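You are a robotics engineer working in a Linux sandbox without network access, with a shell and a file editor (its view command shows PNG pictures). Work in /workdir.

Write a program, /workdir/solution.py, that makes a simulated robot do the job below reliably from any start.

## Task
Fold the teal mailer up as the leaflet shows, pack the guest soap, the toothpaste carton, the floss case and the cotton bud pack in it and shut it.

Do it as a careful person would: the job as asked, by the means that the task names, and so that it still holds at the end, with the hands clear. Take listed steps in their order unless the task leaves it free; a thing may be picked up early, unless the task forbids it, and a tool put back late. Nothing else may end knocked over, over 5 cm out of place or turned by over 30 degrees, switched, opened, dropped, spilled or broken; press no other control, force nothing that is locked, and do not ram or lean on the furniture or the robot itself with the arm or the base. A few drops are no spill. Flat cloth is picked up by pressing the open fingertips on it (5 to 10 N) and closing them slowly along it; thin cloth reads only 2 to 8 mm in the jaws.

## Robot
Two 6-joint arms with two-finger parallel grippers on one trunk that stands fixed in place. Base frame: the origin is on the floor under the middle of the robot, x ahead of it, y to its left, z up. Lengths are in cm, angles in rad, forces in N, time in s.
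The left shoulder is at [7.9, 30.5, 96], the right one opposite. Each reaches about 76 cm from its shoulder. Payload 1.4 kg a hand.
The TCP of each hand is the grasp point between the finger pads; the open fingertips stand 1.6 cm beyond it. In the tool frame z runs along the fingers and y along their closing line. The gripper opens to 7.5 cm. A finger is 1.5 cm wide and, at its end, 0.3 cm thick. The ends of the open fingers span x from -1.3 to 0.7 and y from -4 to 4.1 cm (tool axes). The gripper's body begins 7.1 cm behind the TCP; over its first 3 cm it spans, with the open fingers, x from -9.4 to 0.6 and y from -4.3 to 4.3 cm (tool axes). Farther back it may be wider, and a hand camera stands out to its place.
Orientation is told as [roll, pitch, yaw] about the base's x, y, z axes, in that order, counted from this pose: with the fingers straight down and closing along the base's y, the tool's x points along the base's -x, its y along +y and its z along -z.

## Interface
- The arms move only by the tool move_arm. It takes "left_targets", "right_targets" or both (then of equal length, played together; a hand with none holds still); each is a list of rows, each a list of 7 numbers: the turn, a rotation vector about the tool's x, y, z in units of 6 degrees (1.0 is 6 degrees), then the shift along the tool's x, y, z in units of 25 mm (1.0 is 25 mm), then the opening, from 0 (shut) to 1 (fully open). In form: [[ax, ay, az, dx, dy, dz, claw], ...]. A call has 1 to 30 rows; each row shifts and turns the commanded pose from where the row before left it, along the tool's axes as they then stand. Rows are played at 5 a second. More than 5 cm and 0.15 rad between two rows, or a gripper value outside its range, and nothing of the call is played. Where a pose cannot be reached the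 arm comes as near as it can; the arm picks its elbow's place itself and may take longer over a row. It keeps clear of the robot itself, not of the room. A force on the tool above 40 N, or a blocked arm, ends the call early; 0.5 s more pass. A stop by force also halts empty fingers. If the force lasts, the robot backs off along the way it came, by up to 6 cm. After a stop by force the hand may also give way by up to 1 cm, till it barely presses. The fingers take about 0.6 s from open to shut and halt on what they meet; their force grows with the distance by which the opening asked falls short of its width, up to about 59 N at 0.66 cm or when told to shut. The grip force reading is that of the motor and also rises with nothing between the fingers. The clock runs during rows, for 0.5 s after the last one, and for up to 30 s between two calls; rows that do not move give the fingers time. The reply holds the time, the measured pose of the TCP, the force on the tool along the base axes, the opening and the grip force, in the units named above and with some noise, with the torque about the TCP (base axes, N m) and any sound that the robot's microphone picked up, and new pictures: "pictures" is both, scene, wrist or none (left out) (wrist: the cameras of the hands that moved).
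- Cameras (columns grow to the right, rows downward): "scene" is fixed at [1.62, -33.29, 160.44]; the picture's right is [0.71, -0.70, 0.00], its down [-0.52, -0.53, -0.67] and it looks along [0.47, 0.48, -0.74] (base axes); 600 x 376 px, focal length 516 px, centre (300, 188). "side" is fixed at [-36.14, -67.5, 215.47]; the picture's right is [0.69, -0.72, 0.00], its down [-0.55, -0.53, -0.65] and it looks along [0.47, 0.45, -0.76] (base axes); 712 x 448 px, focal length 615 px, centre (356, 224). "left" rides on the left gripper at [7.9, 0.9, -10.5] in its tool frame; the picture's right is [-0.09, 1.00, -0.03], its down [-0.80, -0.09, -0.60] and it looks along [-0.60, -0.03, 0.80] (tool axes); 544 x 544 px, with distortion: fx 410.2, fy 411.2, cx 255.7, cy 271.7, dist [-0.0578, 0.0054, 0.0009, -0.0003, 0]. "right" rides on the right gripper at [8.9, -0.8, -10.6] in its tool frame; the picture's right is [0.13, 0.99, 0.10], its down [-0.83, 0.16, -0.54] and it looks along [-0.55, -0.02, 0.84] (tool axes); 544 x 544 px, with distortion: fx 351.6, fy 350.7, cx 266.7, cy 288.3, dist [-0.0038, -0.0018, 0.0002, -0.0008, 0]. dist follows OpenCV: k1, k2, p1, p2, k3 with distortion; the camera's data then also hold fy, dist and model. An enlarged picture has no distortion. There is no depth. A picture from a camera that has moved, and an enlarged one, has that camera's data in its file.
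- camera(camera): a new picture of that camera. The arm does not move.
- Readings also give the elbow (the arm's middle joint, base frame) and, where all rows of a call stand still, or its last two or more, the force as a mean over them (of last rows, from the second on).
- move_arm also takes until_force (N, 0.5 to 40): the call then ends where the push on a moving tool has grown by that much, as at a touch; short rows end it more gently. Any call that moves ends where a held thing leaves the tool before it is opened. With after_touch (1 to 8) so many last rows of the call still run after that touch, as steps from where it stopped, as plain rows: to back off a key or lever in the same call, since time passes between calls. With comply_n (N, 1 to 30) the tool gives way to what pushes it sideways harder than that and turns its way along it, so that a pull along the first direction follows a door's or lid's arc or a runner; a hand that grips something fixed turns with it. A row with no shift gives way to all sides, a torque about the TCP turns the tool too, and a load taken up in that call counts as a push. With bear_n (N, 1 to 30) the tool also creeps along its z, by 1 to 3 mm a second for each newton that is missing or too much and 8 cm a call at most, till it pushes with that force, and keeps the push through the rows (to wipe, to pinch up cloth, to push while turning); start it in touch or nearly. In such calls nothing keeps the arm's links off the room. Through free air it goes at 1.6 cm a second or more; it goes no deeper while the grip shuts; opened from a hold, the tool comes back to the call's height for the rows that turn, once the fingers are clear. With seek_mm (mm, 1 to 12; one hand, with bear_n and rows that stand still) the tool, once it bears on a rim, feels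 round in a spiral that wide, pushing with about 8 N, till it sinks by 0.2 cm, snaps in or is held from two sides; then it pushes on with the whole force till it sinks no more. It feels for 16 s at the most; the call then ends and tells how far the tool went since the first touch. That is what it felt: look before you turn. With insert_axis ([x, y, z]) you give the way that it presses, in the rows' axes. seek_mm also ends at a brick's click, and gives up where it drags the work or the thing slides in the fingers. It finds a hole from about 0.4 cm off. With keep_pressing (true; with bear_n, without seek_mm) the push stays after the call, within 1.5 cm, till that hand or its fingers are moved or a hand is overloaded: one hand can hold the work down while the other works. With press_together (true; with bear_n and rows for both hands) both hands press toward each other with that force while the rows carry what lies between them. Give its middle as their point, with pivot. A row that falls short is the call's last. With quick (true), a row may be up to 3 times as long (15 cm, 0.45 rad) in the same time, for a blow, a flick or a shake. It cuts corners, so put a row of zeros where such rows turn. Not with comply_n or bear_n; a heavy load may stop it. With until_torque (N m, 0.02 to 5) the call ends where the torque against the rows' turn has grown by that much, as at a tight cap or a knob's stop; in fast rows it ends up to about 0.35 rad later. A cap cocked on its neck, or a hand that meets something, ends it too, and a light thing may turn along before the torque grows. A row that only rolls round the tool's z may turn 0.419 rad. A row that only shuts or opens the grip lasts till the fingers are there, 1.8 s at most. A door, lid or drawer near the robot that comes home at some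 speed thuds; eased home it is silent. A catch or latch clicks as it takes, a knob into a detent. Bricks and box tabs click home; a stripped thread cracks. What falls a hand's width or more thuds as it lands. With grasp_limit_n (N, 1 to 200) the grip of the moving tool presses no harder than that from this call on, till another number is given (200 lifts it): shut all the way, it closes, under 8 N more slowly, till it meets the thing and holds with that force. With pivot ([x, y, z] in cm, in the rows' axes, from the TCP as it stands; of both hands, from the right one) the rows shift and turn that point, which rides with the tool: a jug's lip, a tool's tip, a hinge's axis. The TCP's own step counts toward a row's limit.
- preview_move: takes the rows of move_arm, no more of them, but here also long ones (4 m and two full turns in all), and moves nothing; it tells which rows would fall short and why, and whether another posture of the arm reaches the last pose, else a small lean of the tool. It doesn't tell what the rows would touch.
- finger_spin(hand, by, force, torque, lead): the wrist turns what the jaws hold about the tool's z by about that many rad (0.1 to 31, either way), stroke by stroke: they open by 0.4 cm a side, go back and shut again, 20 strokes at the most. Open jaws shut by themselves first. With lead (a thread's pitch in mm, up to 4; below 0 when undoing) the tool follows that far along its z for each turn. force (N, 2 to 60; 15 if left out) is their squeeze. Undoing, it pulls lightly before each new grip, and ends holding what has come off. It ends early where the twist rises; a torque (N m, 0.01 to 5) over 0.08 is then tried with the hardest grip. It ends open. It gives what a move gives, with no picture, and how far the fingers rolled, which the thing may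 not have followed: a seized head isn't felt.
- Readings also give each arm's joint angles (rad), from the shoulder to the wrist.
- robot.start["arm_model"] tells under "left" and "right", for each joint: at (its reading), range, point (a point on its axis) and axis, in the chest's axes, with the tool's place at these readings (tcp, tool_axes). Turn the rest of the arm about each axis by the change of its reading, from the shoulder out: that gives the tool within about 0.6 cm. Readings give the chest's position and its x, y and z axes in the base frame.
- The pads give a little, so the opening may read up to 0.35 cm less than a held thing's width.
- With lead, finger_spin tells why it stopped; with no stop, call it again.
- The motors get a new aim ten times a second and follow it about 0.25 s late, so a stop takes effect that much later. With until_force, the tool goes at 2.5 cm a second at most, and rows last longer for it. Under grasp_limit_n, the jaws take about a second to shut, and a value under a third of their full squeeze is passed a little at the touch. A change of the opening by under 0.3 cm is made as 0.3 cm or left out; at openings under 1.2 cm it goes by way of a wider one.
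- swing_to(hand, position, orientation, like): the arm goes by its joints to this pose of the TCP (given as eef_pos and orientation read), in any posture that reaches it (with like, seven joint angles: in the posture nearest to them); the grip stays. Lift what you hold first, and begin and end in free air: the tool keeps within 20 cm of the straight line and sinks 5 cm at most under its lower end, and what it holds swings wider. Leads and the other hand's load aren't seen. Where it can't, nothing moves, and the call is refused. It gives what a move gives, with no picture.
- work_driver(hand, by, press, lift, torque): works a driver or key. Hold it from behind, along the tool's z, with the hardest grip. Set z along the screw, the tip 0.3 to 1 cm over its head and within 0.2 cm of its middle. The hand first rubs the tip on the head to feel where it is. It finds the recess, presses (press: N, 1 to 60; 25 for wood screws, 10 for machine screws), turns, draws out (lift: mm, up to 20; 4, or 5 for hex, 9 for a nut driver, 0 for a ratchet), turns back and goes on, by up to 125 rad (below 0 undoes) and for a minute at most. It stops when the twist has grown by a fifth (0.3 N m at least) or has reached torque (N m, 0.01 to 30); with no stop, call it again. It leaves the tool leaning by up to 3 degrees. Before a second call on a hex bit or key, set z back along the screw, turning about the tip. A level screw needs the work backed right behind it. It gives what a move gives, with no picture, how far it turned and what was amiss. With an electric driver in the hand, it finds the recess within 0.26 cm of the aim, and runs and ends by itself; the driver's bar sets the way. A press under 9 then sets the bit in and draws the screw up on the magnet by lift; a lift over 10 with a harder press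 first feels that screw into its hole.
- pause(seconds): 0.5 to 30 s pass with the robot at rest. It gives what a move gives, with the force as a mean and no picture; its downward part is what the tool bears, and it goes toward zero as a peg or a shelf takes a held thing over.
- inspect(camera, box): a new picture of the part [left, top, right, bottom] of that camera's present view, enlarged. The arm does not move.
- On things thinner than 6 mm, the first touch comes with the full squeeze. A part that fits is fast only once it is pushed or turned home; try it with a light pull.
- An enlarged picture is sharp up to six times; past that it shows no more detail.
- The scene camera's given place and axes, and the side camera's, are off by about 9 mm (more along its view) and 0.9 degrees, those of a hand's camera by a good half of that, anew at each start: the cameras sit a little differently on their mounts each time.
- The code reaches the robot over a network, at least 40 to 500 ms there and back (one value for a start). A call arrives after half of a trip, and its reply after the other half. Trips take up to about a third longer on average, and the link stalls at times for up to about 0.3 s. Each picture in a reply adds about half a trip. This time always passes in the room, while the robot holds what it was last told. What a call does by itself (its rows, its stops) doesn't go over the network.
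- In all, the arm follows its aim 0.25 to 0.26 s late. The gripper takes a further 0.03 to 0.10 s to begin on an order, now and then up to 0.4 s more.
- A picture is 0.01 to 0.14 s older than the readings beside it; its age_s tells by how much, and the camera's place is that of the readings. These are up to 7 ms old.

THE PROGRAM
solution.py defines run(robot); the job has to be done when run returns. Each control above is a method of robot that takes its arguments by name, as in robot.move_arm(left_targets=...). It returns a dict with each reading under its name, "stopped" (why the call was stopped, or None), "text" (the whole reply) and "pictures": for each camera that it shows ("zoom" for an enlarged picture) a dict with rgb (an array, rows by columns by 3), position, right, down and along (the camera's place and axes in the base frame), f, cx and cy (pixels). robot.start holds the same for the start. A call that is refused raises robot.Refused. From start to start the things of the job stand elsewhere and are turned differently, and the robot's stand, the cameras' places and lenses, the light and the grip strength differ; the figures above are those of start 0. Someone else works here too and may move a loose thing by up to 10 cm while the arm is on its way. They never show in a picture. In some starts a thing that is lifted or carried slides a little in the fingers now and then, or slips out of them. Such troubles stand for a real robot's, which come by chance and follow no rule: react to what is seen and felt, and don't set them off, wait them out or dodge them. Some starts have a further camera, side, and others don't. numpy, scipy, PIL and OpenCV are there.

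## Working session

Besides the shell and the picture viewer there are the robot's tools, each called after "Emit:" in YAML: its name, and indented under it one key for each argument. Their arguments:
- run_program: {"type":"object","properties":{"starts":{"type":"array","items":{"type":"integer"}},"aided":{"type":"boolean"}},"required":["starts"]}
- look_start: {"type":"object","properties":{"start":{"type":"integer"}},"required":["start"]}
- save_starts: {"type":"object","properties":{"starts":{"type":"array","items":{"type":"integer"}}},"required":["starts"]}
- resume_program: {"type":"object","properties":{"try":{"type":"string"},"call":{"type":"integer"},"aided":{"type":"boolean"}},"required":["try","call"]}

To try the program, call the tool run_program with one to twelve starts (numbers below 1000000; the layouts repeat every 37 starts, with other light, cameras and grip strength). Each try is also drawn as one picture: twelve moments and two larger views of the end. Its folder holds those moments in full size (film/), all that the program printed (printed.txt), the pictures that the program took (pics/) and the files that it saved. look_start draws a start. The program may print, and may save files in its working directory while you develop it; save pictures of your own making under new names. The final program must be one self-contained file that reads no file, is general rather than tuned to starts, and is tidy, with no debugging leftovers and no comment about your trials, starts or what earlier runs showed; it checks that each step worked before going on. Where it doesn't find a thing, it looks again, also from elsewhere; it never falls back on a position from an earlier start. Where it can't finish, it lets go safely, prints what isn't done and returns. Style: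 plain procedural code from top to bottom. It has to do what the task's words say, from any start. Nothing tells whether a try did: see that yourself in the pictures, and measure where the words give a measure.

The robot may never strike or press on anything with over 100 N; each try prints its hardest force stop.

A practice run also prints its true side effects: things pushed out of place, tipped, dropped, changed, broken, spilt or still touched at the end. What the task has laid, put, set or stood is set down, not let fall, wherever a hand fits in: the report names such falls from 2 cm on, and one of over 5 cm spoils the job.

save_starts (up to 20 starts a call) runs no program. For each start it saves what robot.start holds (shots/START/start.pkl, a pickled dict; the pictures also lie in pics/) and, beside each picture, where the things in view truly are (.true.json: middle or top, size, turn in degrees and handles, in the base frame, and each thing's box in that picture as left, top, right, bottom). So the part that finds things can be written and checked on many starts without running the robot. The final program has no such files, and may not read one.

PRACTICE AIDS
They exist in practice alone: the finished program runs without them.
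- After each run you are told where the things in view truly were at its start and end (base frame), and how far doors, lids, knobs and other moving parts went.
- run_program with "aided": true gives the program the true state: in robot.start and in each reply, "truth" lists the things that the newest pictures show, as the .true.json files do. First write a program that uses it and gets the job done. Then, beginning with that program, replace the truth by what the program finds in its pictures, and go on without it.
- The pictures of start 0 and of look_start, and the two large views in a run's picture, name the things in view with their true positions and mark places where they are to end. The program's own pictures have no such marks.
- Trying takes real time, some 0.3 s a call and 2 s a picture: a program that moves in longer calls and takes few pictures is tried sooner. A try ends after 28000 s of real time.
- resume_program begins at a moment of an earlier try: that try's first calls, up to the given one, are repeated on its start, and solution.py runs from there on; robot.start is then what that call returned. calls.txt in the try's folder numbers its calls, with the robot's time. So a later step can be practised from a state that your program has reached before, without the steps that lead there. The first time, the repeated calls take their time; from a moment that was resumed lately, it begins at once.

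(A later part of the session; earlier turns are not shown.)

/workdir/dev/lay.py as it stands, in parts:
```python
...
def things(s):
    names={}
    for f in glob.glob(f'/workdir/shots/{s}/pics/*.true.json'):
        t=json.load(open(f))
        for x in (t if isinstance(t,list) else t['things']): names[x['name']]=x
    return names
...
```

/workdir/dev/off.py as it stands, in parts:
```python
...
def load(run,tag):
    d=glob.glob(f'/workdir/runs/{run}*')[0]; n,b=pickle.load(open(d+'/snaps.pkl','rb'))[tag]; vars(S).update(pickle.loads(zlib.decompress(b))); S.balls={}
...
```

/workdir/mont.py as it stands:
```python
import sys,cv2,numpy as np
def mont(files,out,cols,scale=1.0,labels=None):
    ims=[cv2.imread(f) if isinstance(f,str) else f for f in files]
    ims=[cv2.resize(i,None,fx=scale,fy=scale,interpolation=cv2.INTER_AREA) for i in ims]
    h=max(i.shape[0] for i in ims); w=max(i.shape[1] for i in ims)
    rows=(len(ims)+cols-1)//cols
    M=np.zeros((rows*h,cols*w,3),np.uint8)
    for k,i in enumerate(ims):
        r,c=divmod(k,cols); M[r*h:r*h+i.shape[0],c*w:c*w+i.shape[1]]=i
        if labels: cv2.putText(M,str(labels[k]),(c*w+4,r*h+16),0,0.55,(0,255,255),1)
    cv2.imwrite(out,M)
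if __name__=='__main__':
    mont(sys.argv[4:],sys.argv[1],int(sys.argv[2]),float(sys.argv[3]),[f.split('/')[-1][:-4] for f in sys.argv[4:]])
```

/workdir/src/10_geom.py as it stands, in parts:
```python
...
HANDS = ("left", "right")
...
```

View /workdir/m.png

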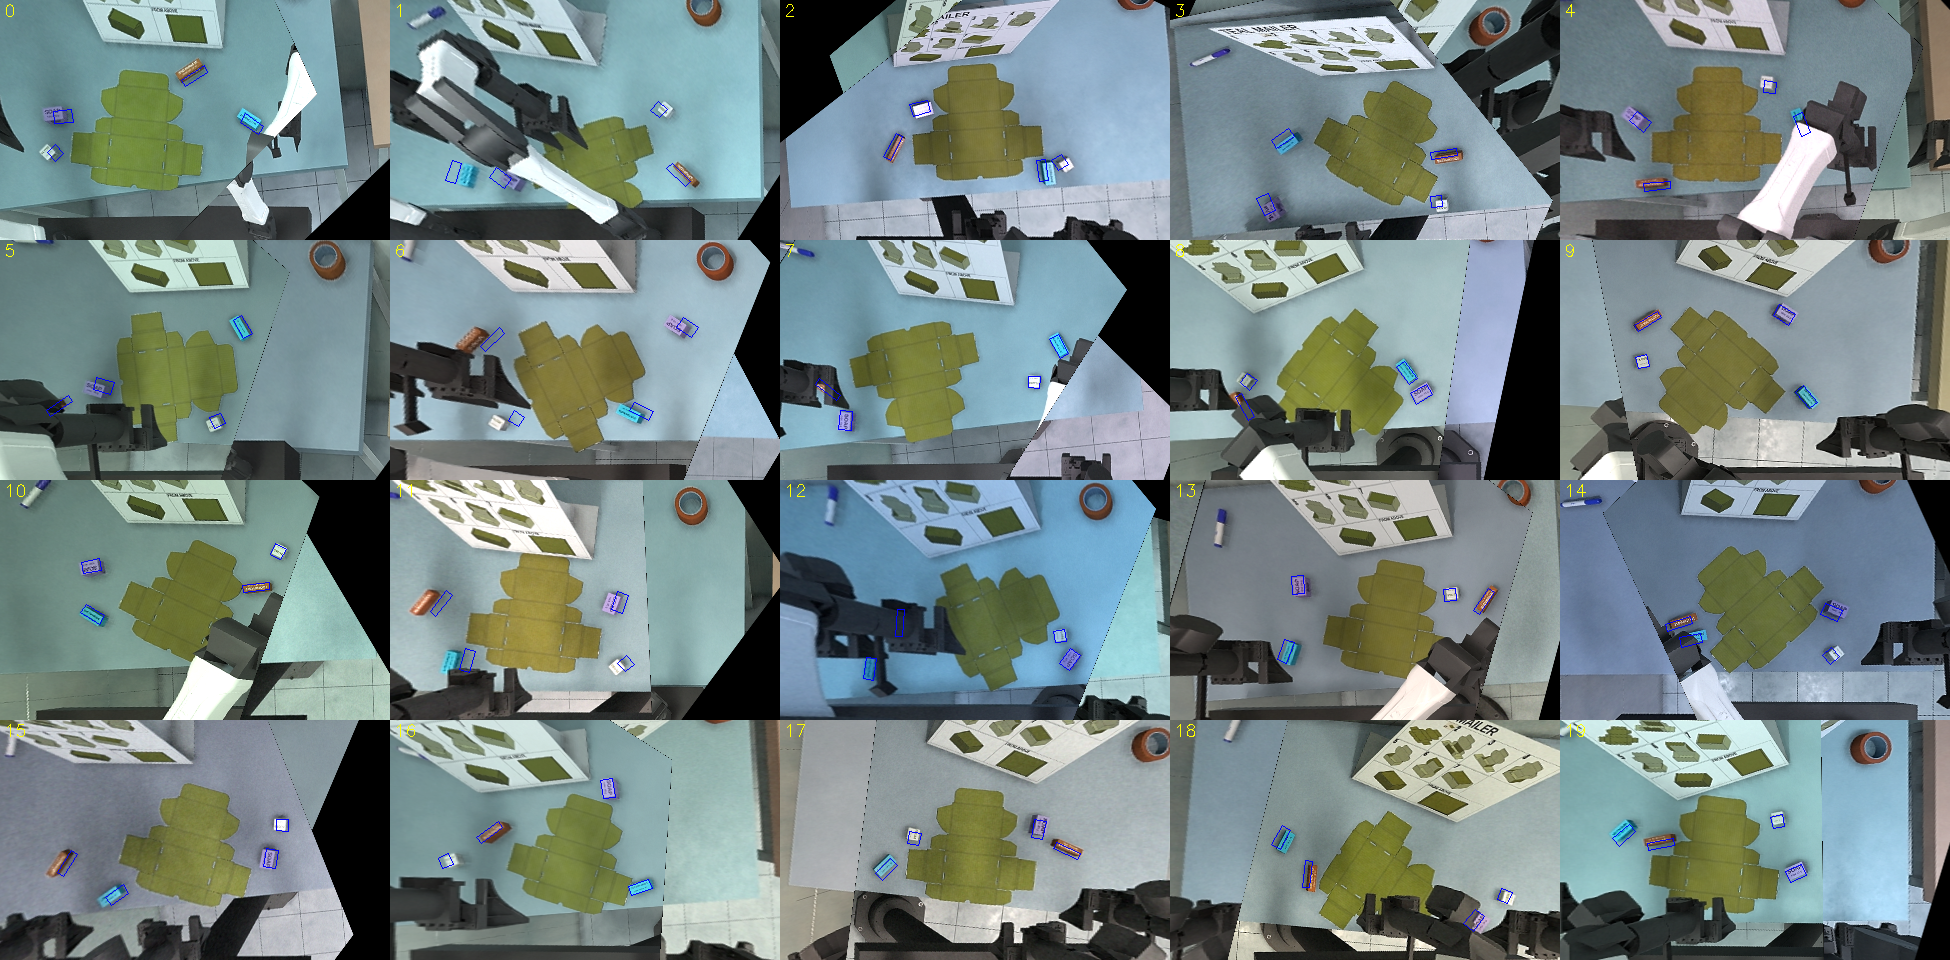

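```bash
cd /workdir; for r in 017 018; do echo "--- $r"; sed -n '/^RESUME/,$p' runs/${r}*/solution.py | tail -n +2 | cut -c1-230; cut -c1-170 runs/${r}*/printed.txt | head -24; done; python3 - <<'E'
import sys; sys.path.insert(0,'/workdir/dev')
from lay import *
for s in range(20):
    T=things(s); m=T['teal mailer']
    print(s,m['centre'][:2],m['yaw'],*[f"{n[0]}({T[n]['centre'][0]:.0f},{T[n]['centre'][1]:.0f},{T[n]['yaw']:.0f},h{T[n]['size'][2]})" for n in ('guest soap','toothpaste carton','floss case','cotton bud pack')])
E
```

```text
--- 017
def drag(target, force=4):
    turn_by = wrap(yaw_of(target) - yaw_of(S.box)); pivot = np.array([0, 2, 0.0]); a, b = apply(S.box, pivot), apply(target, pivot)
    def poses(t):
        c = a + t * (b - a) + (0, 0, HALF); h = 90 + turn_by * (t - 0.5)
        return {hand: tool(c + 9.3 * S.arm[hand].side * heading(h), -30 * S.arm[hand].side, 20, -50 * S.arm[hand].side) for hand in HANDS}
    for hand, T in poses(0).items(): reach(hand, shifted(T, (0, 0, 1)), 0.0)
    follow({h: [T] for h, T in poses(0).items()}, pace=0.4)
    follow({h: [bearing_on(h, poses(t)[h], (0, 0, -force)) for t in np.linspace(0, 1, 8)] for h in HANDS}, pace=0.6, rest=2)
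    S.box = target
    for h in HANDS: show(h); clear(h)
    follow({h: [shifted(where(h), (0, 0, 0.3)), shifted(where(h), (0, 0, 5))] for h in HANDS}, pace=1)
def main(robot):
    cheat('start')
    for k in range(3):
        drag(upright(41, 7, S.box[2, 3], 180)); cheat('dragged')
    mark('A')
[46] start ([43.4, -0.2, 73.6], -156.0, 0) {}
    l tip [-2.43 -5.69  0.66] lag [-1.34  1.99  1.34] [-3.9  -2.64 -0.56] F [1.1 1.7 3.8] w 0.0
    l body-front 7.7 mate 8.4 room 1.18
    r tip [-0.   12.03  0.65] lag [-2.96 -0.06  1.45] [ 0.4  -5.96 -1.08] F [-2.7 -0.   4. ] w 0.0
    r body-right wing 7.6 mate 8.7 room 1.15
[54] dragged ([41.7, 4.4, 73.6], -167.0, 0) {}
    l tip [-1.23 -5.89  0.67] lag [-1.01  1.93  1.3 ] [-3.46 -1.73 -0.29] F [-0.4  1.1  5.6] w 0.0
    l body-front 7.7 mate 8.0 room 1.14
    r tip [-1.   12.27  0.66] lag [-3.09  0.05  1.49] [ 0.3  -6.   -0.83] F [-2.4  1.1  4.7] w 0.0
    r body-right wing 7.6 mate 8.9 room 1.18
[62] dragged ([41.4, 5.2, 73.6], -170.0, 0) {}
    l tip [-1.16 -6.02  0.63] lag [-1.18  1.83  1.26] [-3.36 -2.1  -0.21] F [1.4 2.5 5.6] w 0.0
    l body-front 7.7 mate 8.0 room 1.12
    r tip [-1.28 12.39  0.67] lag [-3.13  0.15  1.51] [-0.01 -6.04 -1.03] F [-2.5  1.2  4.9] w 0.0
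    r body-right wing 7.6 mate 9.0 room 1.19
[70] dragged ([41.3, 5.5, 73.6], -171.0, 0) {}
== A: call 70 t=125.7
--- 018
def settle(goals, rounds=3, mask=(1, 1, 0), close=0.15):
    for _ in range(rounds):
        misses = {hand: (apply(T, TIP) - apply(where(hand), TIP)) * mask for hand, T in goals.items()}
        if max(np.linalg.norm(m) for m in misses.values()) < close: return
        follow({hand: [shifted(aimed(hand), m * min(1, 2 / (np.linalg.norm(m) + 1e-9)))] for hand, m in misses.items()}, pace=0.6, rest=1)
def drag(target, force=3.5):
    turn_by = wrap(yaw_of(target) - yaw_of(S.box)); pivot = np.array([0, 2, 0.0]); a, b = apply(S.box, pivot), apply(target, pivot)
    def poses(t):
        c = a + t * (b - a) + (0, 0, HALF + 0.25); h = 90 + turn_by * (t - 0.5)
        return {hand: tool(c + 9.3 * S.arm[hand].side * heading(h), -30 * S.arm[hand].side, 20, -50 * S.arm[hand].side) for hand in HANDS}
    for hand, T in poses(0).items(): reach(hand, shifted(T, (0, 0, 1)), 0.0)
    follow({h: [T, bearing_on(h, T, (0, 0, -force))] for h, T in poses(0).items()}, pace=0.4)
    start = {h: apply(where(h), TIP) - apply(poses(0)[h], TIP) for h in HANDS}
    follow({h: [bearing_on(h, poses(t)[h], force * (0.4 * unit(poses(t)[h][:3, 3] - poses(t - 0.1)[h][:3, 3]) - UP)) for t in np.linspace(0.1, 1, 8)] for h in HANDS}, pace=0.6, rest=2)
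    settle({h: shifted(T, start[h]) for h, T in poses(1).items()})
    S.box = target
    follow({h: [bearing_on(h, where(h), (0, 0, -force)), shifted(where(h), (0, 0, 0.3)), shifted(where(h), (0, 0, 5))] for h in HANDS}, pace=0.8)
def pin(hand, T, force=12):
    reach(hand, shifted(T, (0, 0, 1)), 0.0); go(hand, T, bearing_on(hand, T, (0, 0, -force)), pace=0.5); S.pin = T, force
def unpin(hand):
    T = where(hand); go(hand, T, shifted(T, (0, 0, 1)), pace=0.6); withdraw(hand, 4)
def frame(name, along):
    p = PANELS[name]; side = np.cross(UP, p.way); L = ((p.outline - p.crease[:2]) @ p.way[:2]).max()
    return p.crease + along * np.abs(side), p.way, L, abs(np.ptp(p.outline @ side[:2]))
def lift(hand, name, along, facing, N, top, L=None, root=None):
    c, w, L0, _ = frame(name, along); L = L or L0
    if root is not None: c = c - w * root; L = L + root
    F = lambda d, z: mt(*(c + (d + 0.2) * w + z * UP), facing)
    W, h = V(*w), other(hand); T, f = S.pin
    reach(hand, F(L + 1.2, 0.8), 0.0); go(hand, bearing_on(hand, F(L + 1.2, 0), -2 * UP), bearing_on(hand, F(L, 0), -2 * UP - 1.5 * W), pace=0.3)
    show(hand, 'touch'); d0 = (apply(inv(S.box), apply(where(hand), TIP)) - c) @ w - 0.2; L = d0
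    follow({hand: [bearing_on(hand, F(L, 0), -2 * UP - N * W)], h: [bearing_on(h, T, -f * UP + 0.5 * N * W)]}, pace=0.4); show(hand, 'pushed')
    A = np.radians(np.r_[2, 5, np.linspace(10, top, 6)]); n = lambda a: N * np.interp(a, np.radians([15, 45]), [1, 0.4])
    follow({hand: [bearing_on(hand, F(L * math.cos(a), L * math.sin(a)), -n(a) * W + min(0.25 * N, 25 * a) * UP) for a in A], h: [bearing_on(h, T, -f * UP + 0.5 * n(a) * W) for a in A]}, pace=0.25)
    show(hand, 'up'); clear(hand); cheat(name + ' lifted', c, 16)
    A = np.radians(np.linspace(top, top / 2, 3))
    follow({hand: [F(L * math.cos(a), L * math.sin(a)) for a in A] + [F(L + 1, L * math.sin(A[-1]))], h: [bearing_on(h, T, -f * UP)]}, pace=0.8)
    return cheat(name + ' free', c, 16)
def fold(hand, name, along, facing, end, wait=0, L=None, ff=1.0):
    c, w, L0, length = frame(name, along); L = L or L0; W = V(*w); a0 = math.radians(S.angles.get(name, 20)); r = L - 1.3
    F = lambda d, z: mt(*(c + d * w + z * UP), facing)
    z0 = max(0.4, L * math.sin(a0) - 1.4); path = [F(L + 1, z0), F(L * math.cos(a0) + 0.3, z0)]
    go(hand, *path, pace=0.8); path = []; push = ff * 0.25 * length
    for a in np.linspace(a0, math.radians(80), 7)[1:]:
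        path.append(bearing_on(hand, F(L * math.cos(a) + 0.4, z0 + 0.65 * L * (math.sin(a) - math.sin(a0))), -0.6 * push * W))
    def on(a, share=1):
        s, k = math.sin(a), math.cos(a)
        return bearing_on(hand, F(r * k + 0.35 * s, HALF + r * s - 0.15 * k), share * push * (k * UP - s * W))
    go(hand, *path, *[on(a, min(1, a / 2.6)) for a in np.radians(np.linspace(90, end, 7))], pace=0.5, rest=2)
    if wait: call('pause', seconds=wait)
    show(hand, 'over'); clear(hand); cheat(name + ' over', c, 16)
    go(hand, *[on(a, 0) for a in np.radians(np.linspace(end, 60, 7))], F(L + 0.5, 4.5), pace=1)
    return cheat(name + ' free', c, 16)
def main(robot):
    cheat('start')
    for k in range(2):
        drag(upright(41, 7, S.box[2, 3], 180)); cheat('dragged')
    mark('A')
    park('right')
    pin('left', mt(0, 13.5, 0.6, 150, 40, 100), 16); show('left')
    lift('right', 'flap', 0, 180, 10, 45)
    fold('right', 'flap', 0, 180, 140)
    show('left'); mark('flap')
[46] start ([43.4, -0.2, 73.6], -156.0, 0) {}
[57] dragged ([40.8, 5.6, 73.6], -171.0, 0) {}
[68] dragged ([40.5, 6.6, 73.6], -174.0, 0) {}
== A: call 68 t=122.3
    l tip [-0.03 12.99  0.34] lag [-3.9   6.08  7.35] [-13.66  -7.84  -1.25] F [ 1.81 -0.99 16.7 ] w 0.0
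   touch r tip [ 0.13 29.77  0.14] lag [0.01 1.32 0.55] [-2.62 -0.45 -0.13] F [0.87 1.62 2.4 ] w 0.0
   pushed r tip [ 0.17 28.93  0.16] lag [0.01 4.43 0.17] [-9.21 -1.21  0.01] F [-0.38  7.88  3.3 ] w 0.0
   up r tip [ 0.03 25.85  4.6 ] lag [ 0.25  0.09 -0.41] [0.31 0.61 0.2 ] F [-0.81 -0.02 -1.8 ] w 0.0
    r body-flap 12.3 mate 12.1 room 0.69
[78] flap lifted ([40.5, 6.5, 73.6], -174.0, 0) {}
[80] flap free ([40.5, 6.5, 73.6], -174.0, 0) {}
   over r tip [ 0.2  19.25  2.46] lag [0.19 0.17 0.11] [-0.    0.04  0.07] F [ 0.45  0.46 -0.3 ] w 0.0
    r body-lid 10.3 mate 5.8 room 0.72
[84] flap over ([40.5, 6.5, 73.6], -174.0, 0) {}
[86] flap free ([40.5, 6.5, 73.6], -174.0, 0) {}
    l tip [-0.06 12.96  0.34] lag [-3.91  6.15  7.35] [-13.91  -7.57  -0.93] F [ 0.67 -2.28 16.3 ] w 0.0
== flap: call 86 t=167.3
0 [40.7, 19.9] -97.0 g(54,48,-84,h2.0) t(69,0,-58,h2.0) f(41,50,-47,h1.7) c(52,-20,56,h1.8)
1 [41.0, 2.6] 106.0 g(32,31,-125,h2.0) t(33,-34,-135,h2.0) f(57,-26,49,h1.7) c(34,47,163,h1.8)
2 [44.3, 0.1] -86.0 g(57,20,105,h2.0) t(44,30,152,h2.0) f(38,-30,31,h1.7) c(35,-24,-172,h1.8)
3 [39.7, -1.1] -119.0 g(23,36,25,h2.0) t(41,-28,98,h2.0) f(24,-26,95,h1.7) c(47,30,-55,h1.8)
4 [42.2, 13.3] -91.0 g(52,41,-129,h2.0) t(29,35,96,h2.0) f(65,-5,-96,h1.7) c(52,-17,21,h1.8)
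5 [47.9, 13.7] -173.0 g(44,33,-107,h2.0) t(37,49,-56,h2.0) f(31,-8,111,h1.7) c(65,-17,30,h1.8)
6 [44.5, 4.7] -155.0 g(65,-37,57,h2.0) t(60,34,-46,h2.0) f(32,25,-123,h1.7) c(35,-20,63,h1.8)
7 [53.6, 22.6] 102.0 g(31,47,175,h2.0) t(42,53,51,h2.0) f(45,-21,87,h1.7) c(58,-30,29,h1.8)
8 [49.4, 14.0] 142.0 g(41,-20,-59,h2.0) t(36,43,-149,h2.0) f(45,42,-38,h1.7) c(49,-15,-143,h1.8)
9 [53.1, 9.4] 48.0 g(69,-10,-122,h2.0) t(67,39,122,h2.0) f(53,41,-77,h1.7) c(40,-18,-139,h1.8)
10 [46.2, 5.8] -115.0 g(65,37,102,h2.0) t(58,-22,95,h2.0) f(71,-30,63,h1.7) c(48,37,-121,h1.8)
11 [40.8, 15.2] -96.0 g(52,-12,160,h2.0) t(52,52,142,h2.0) f(30,-14,41,h1.7) c(31,42,-15,h1.8)
12 [43.4, -0.2] -156.0 g(32,-34,145,h2.0) t(45,27,177,h2.0) f(40,-30,-172,h1.7) c(28,38,172,h1.8)
13 [38.6, -5.8] -102.0 g(59,24,3,h2.0) t(53,-43,146,h2.0) f(55,-30,95,h1.7) c(35,29,159,h1.8)
14 [45.2, -3.1] -47.0 g(49,-27,-113,h2.0) t(44,28,108,h2.0) f(33,-27,40,h1.7) c(39,23,-78,h1.8)
15 [43.2, 2.8] -106.0 g(46,-27,170,h2.0) t(45,46,146,h2.0) f(58,-31,87,h1.7) c(33,28,-55,h1.8)
16 [40.8, 7.9] -107.0 g(72,-8,-172,h2.0) t(56,34,126,h2.0) f(46,50,-66,h1.7) c(36,-20,-71,h1.8)
17 [40.9, 0.4] -95.0 g(57,-23,168,h2.0) t(49,-33,66,h2.0) f(54,22,169,h1.7) c(42,32,-46,h1.8)
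18 [43.5, 0.5] 145.0 g(24,-39,-38,h2.0) t(41,21,-6,h2.0) f(33,-50,-22,h1.7) c(54,30,-28,h1.8)
19 [38.4, 15.6] -96.0 g(41,-15,-66,h2.0) t(52,34,102,h2.0) f(60,-8,-79,h1.7) c(55,47,-49,h1.8)
```

```bash
cd /workdir; mkdir -p dev/old; mv dev/{a[0-9],e[0-9],k[0-9]*,x[0-9],x[12][0-9],x3[0-4]}.py dev/old/; cat > dev/t.py <<'E'
import sys; sys.path.insert(0,'/workdir/dev'); sys.path.insert(0,'/workdir')
from lay import *
from mont import mont
rows={n:[] for n in ('guest soap','toothpaste carton','floss case','cotton bud pack')}; ims={n:[] for n in rows}; tb=[]
for s in range(20):
    st=pickle.load(open(f'/workdir/shots/{s}/start.pkl','rb')); T=things(s)
    for n in rows:
        if T[n]['tilt'] or abs(np.ptp(T[n]['foot_top_z'])-T[n]['size'][2])>0.15: print(s,T[n])
    for c,p in st['pictures'].items():
        t=json.load(open(f'/workdir/shots/{s}/pics/000_{c}.true.json'))
        for x in (t if isinstance(t,list) else t['things']):
            if x['name'] in rows and c in HANDS:
                l,t_,r,b=x['box']; cx,cy=(l+r)//2,(t_+b)//2; h=int(max(r-l,b-t_)*0.7)
                if min(cx-h,cy-h)>0 and cx+h<544 and cy+h<400: ims[x['name']].append(cv2.resize(p['rgb'][cy-h:cy+h,cx-h:cx+h,::-1],(150,150)))
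print({n:len(v) for n,v in ims.items()})
cv2.imwrite('/workdir/m.png',np.vstack([np.hstack((v+[np.zeros((150,150,3),np.uint8)]*10)[:10]) for v in ims.values()]))
E
python3 dev/t.py
```

```text
Traceback (most recent call last):
  File "/workdir/dev/t.py", line 13, in <module>
    l,t_,r,b=x['box']; cx,cy=(l+r)//2,(t_+b)//2; h=int(max(r-l,b-t_)*0.7)
             ~^^^^^^^
KeyError: 'box'
```

View /workdir/m.png

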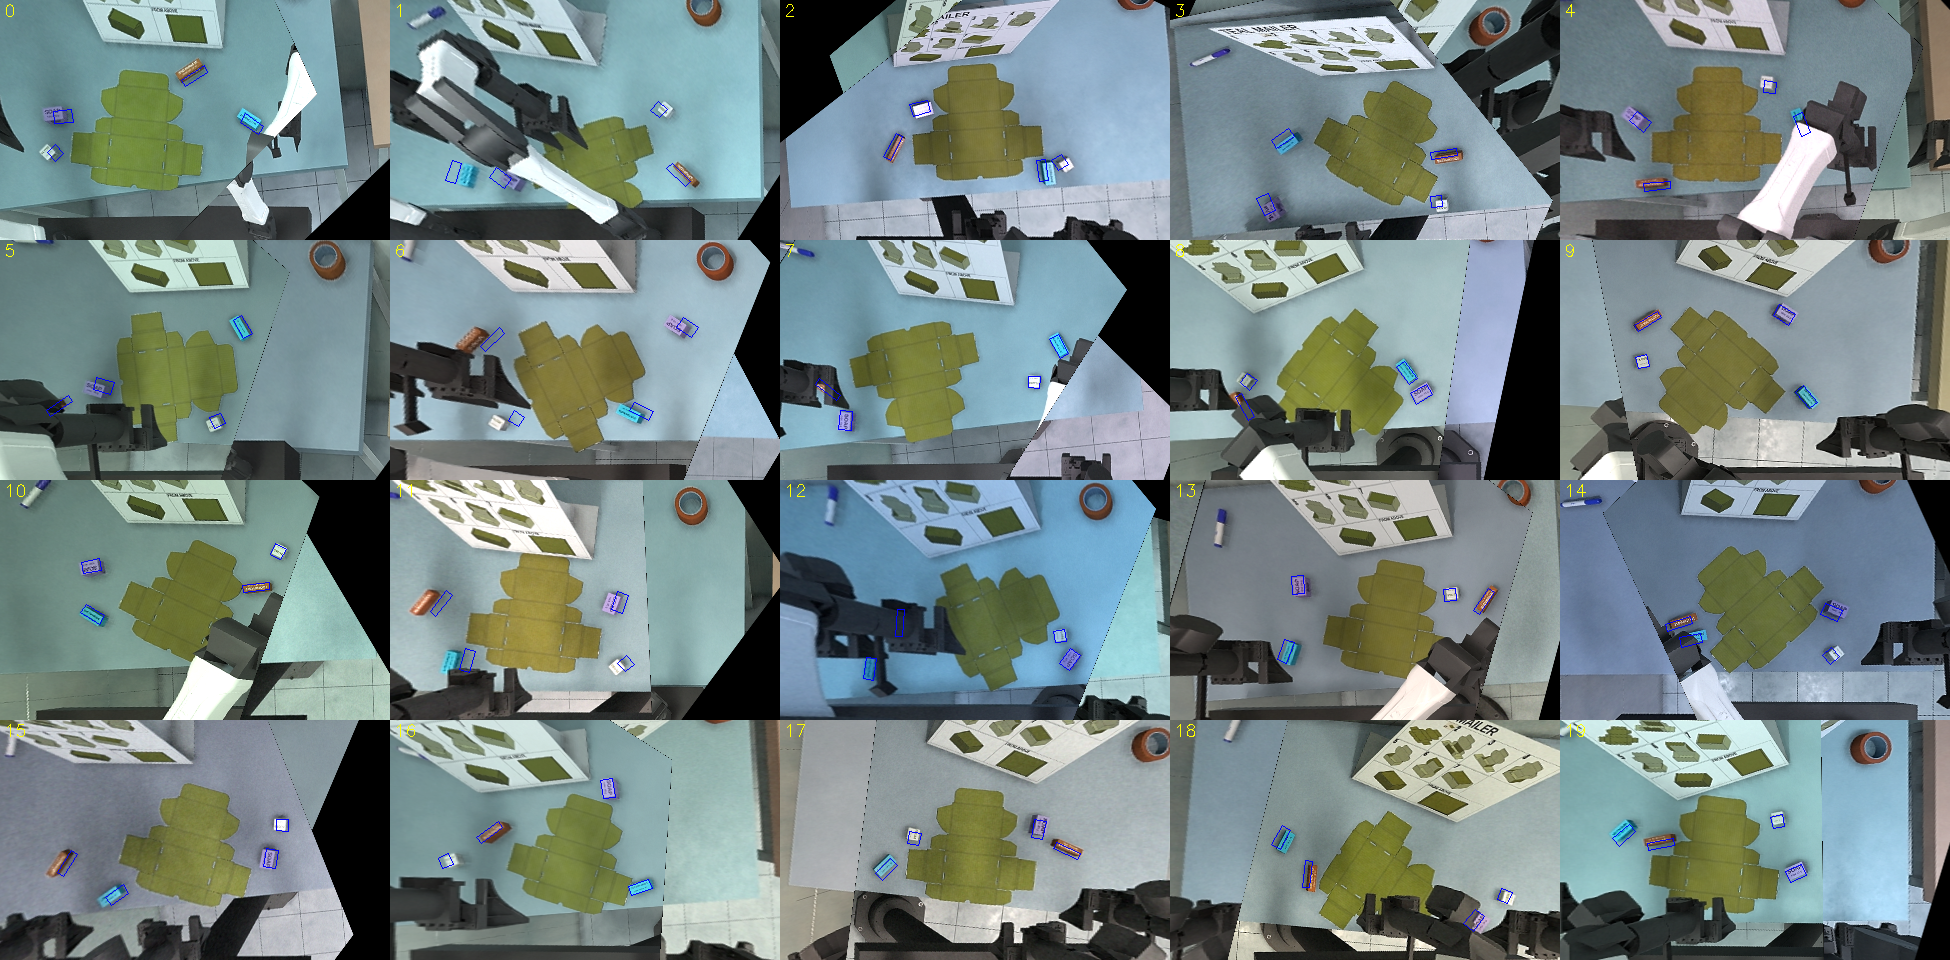

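```bash
cd /workdir; cat > dev/t.py <<'E'
import sys; sys.path.insert(0,'/workdir/dev'); sys.path.insert(0,'/workdir')
from lay import *
rows={n:[] for n in ('guest soap','toothpaste carton','floss case','cotton bud pack')}; ims={n:[] for n in rows}; tb=[]
for s in range(20):
    st=pickle.load(open(f'/workdir/shots/{s}/start.pkl','rb')); T=things(s)
    for n in rows:
        if T[n]['tilt'] or abs(np.ptp(T[n]['foot_top_z'])-T[n]['size'][2])>0.15: print(s,T[n])
    for c,p in st['pictures'].items():
        t=json.load(open(f'/workdir/shots/{s}/pics/000_{c}.true.json')); H,W=p['rgb'].shape[:2]
        for x in (t if isinstance(t,list) else t['things']):
            if x['name'] in rows and 'box' in x:
                l,t_,r,b=x['box']; cx,cy=(l+r)//2,(t_+b)//2; h=int(max(r-l,b-t_)*0.7)
                if min(cx-h,cy-h)>0 and cx+h<W and cy+h<min(H,400):
                    crop=cv2.resize(p['rgb'][cy-h:cy+h,cx-h:cx+h],(110,110)); ims[x['name']].append((h,crop[...,::-1]))
                    L=np.log(crop+4.0); f=np.dstack([L[...,0]-L[...,1],L[...,2]-L[...,1],L[...,1]])
                    ring=np.median(np.vstack([f[:6].reshape(-1,3),f[-6:].reshape(-1,3),f[:,:6].reshape(-1,3),f[:,-6:].reshape(-1,3)]),0)
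                    rows[x['name']].append(np.median(f[45:65,45:65].reshape(-1,3),0)-ring); tb.append(ring)
for n,v in rows.items(): print(n,len(v),*np.percentile(v,(10,50,90),axis=0))
print('table',*np.percentile(tb,(2,10,50,90,98),axis=0))
cv2.imwrite('/workdir/m.png',np.vstack([np.hstack([c for h,c in sorted(v,key=lambda a:-a[0])][:20:2]) for v in ims.values()]))
E
python3 dev/t.py
```

```text
guest soap 48 [ 0.19  0.15 -0.2 ] [ 0.26  0.23 -0.05] [0.3  0.28 0.14]
toothpaste carton 48 [-0.44  0.39 -0.47] [-0.33  0.46 -0.3 ] [-0.23  0.56 -0.13]
floss case 50 [-0.12  0.08  0.22] [-0.08  0.13  0.38] [-0.04  0.19  0.48]
cotton bud pack 50 [ 0.03 -0.92  0.03] [ 0.07 -0.73  0.17] [ 0.12 -0.47  0.3 ]
table [-0.06 -0.33  4.33] [-0.03 -0.27  4.53] [ 0.04 -0.17  4.76] [ 0.14 -0.06  4.99] [ 0.21 -0.02  5.13]
```

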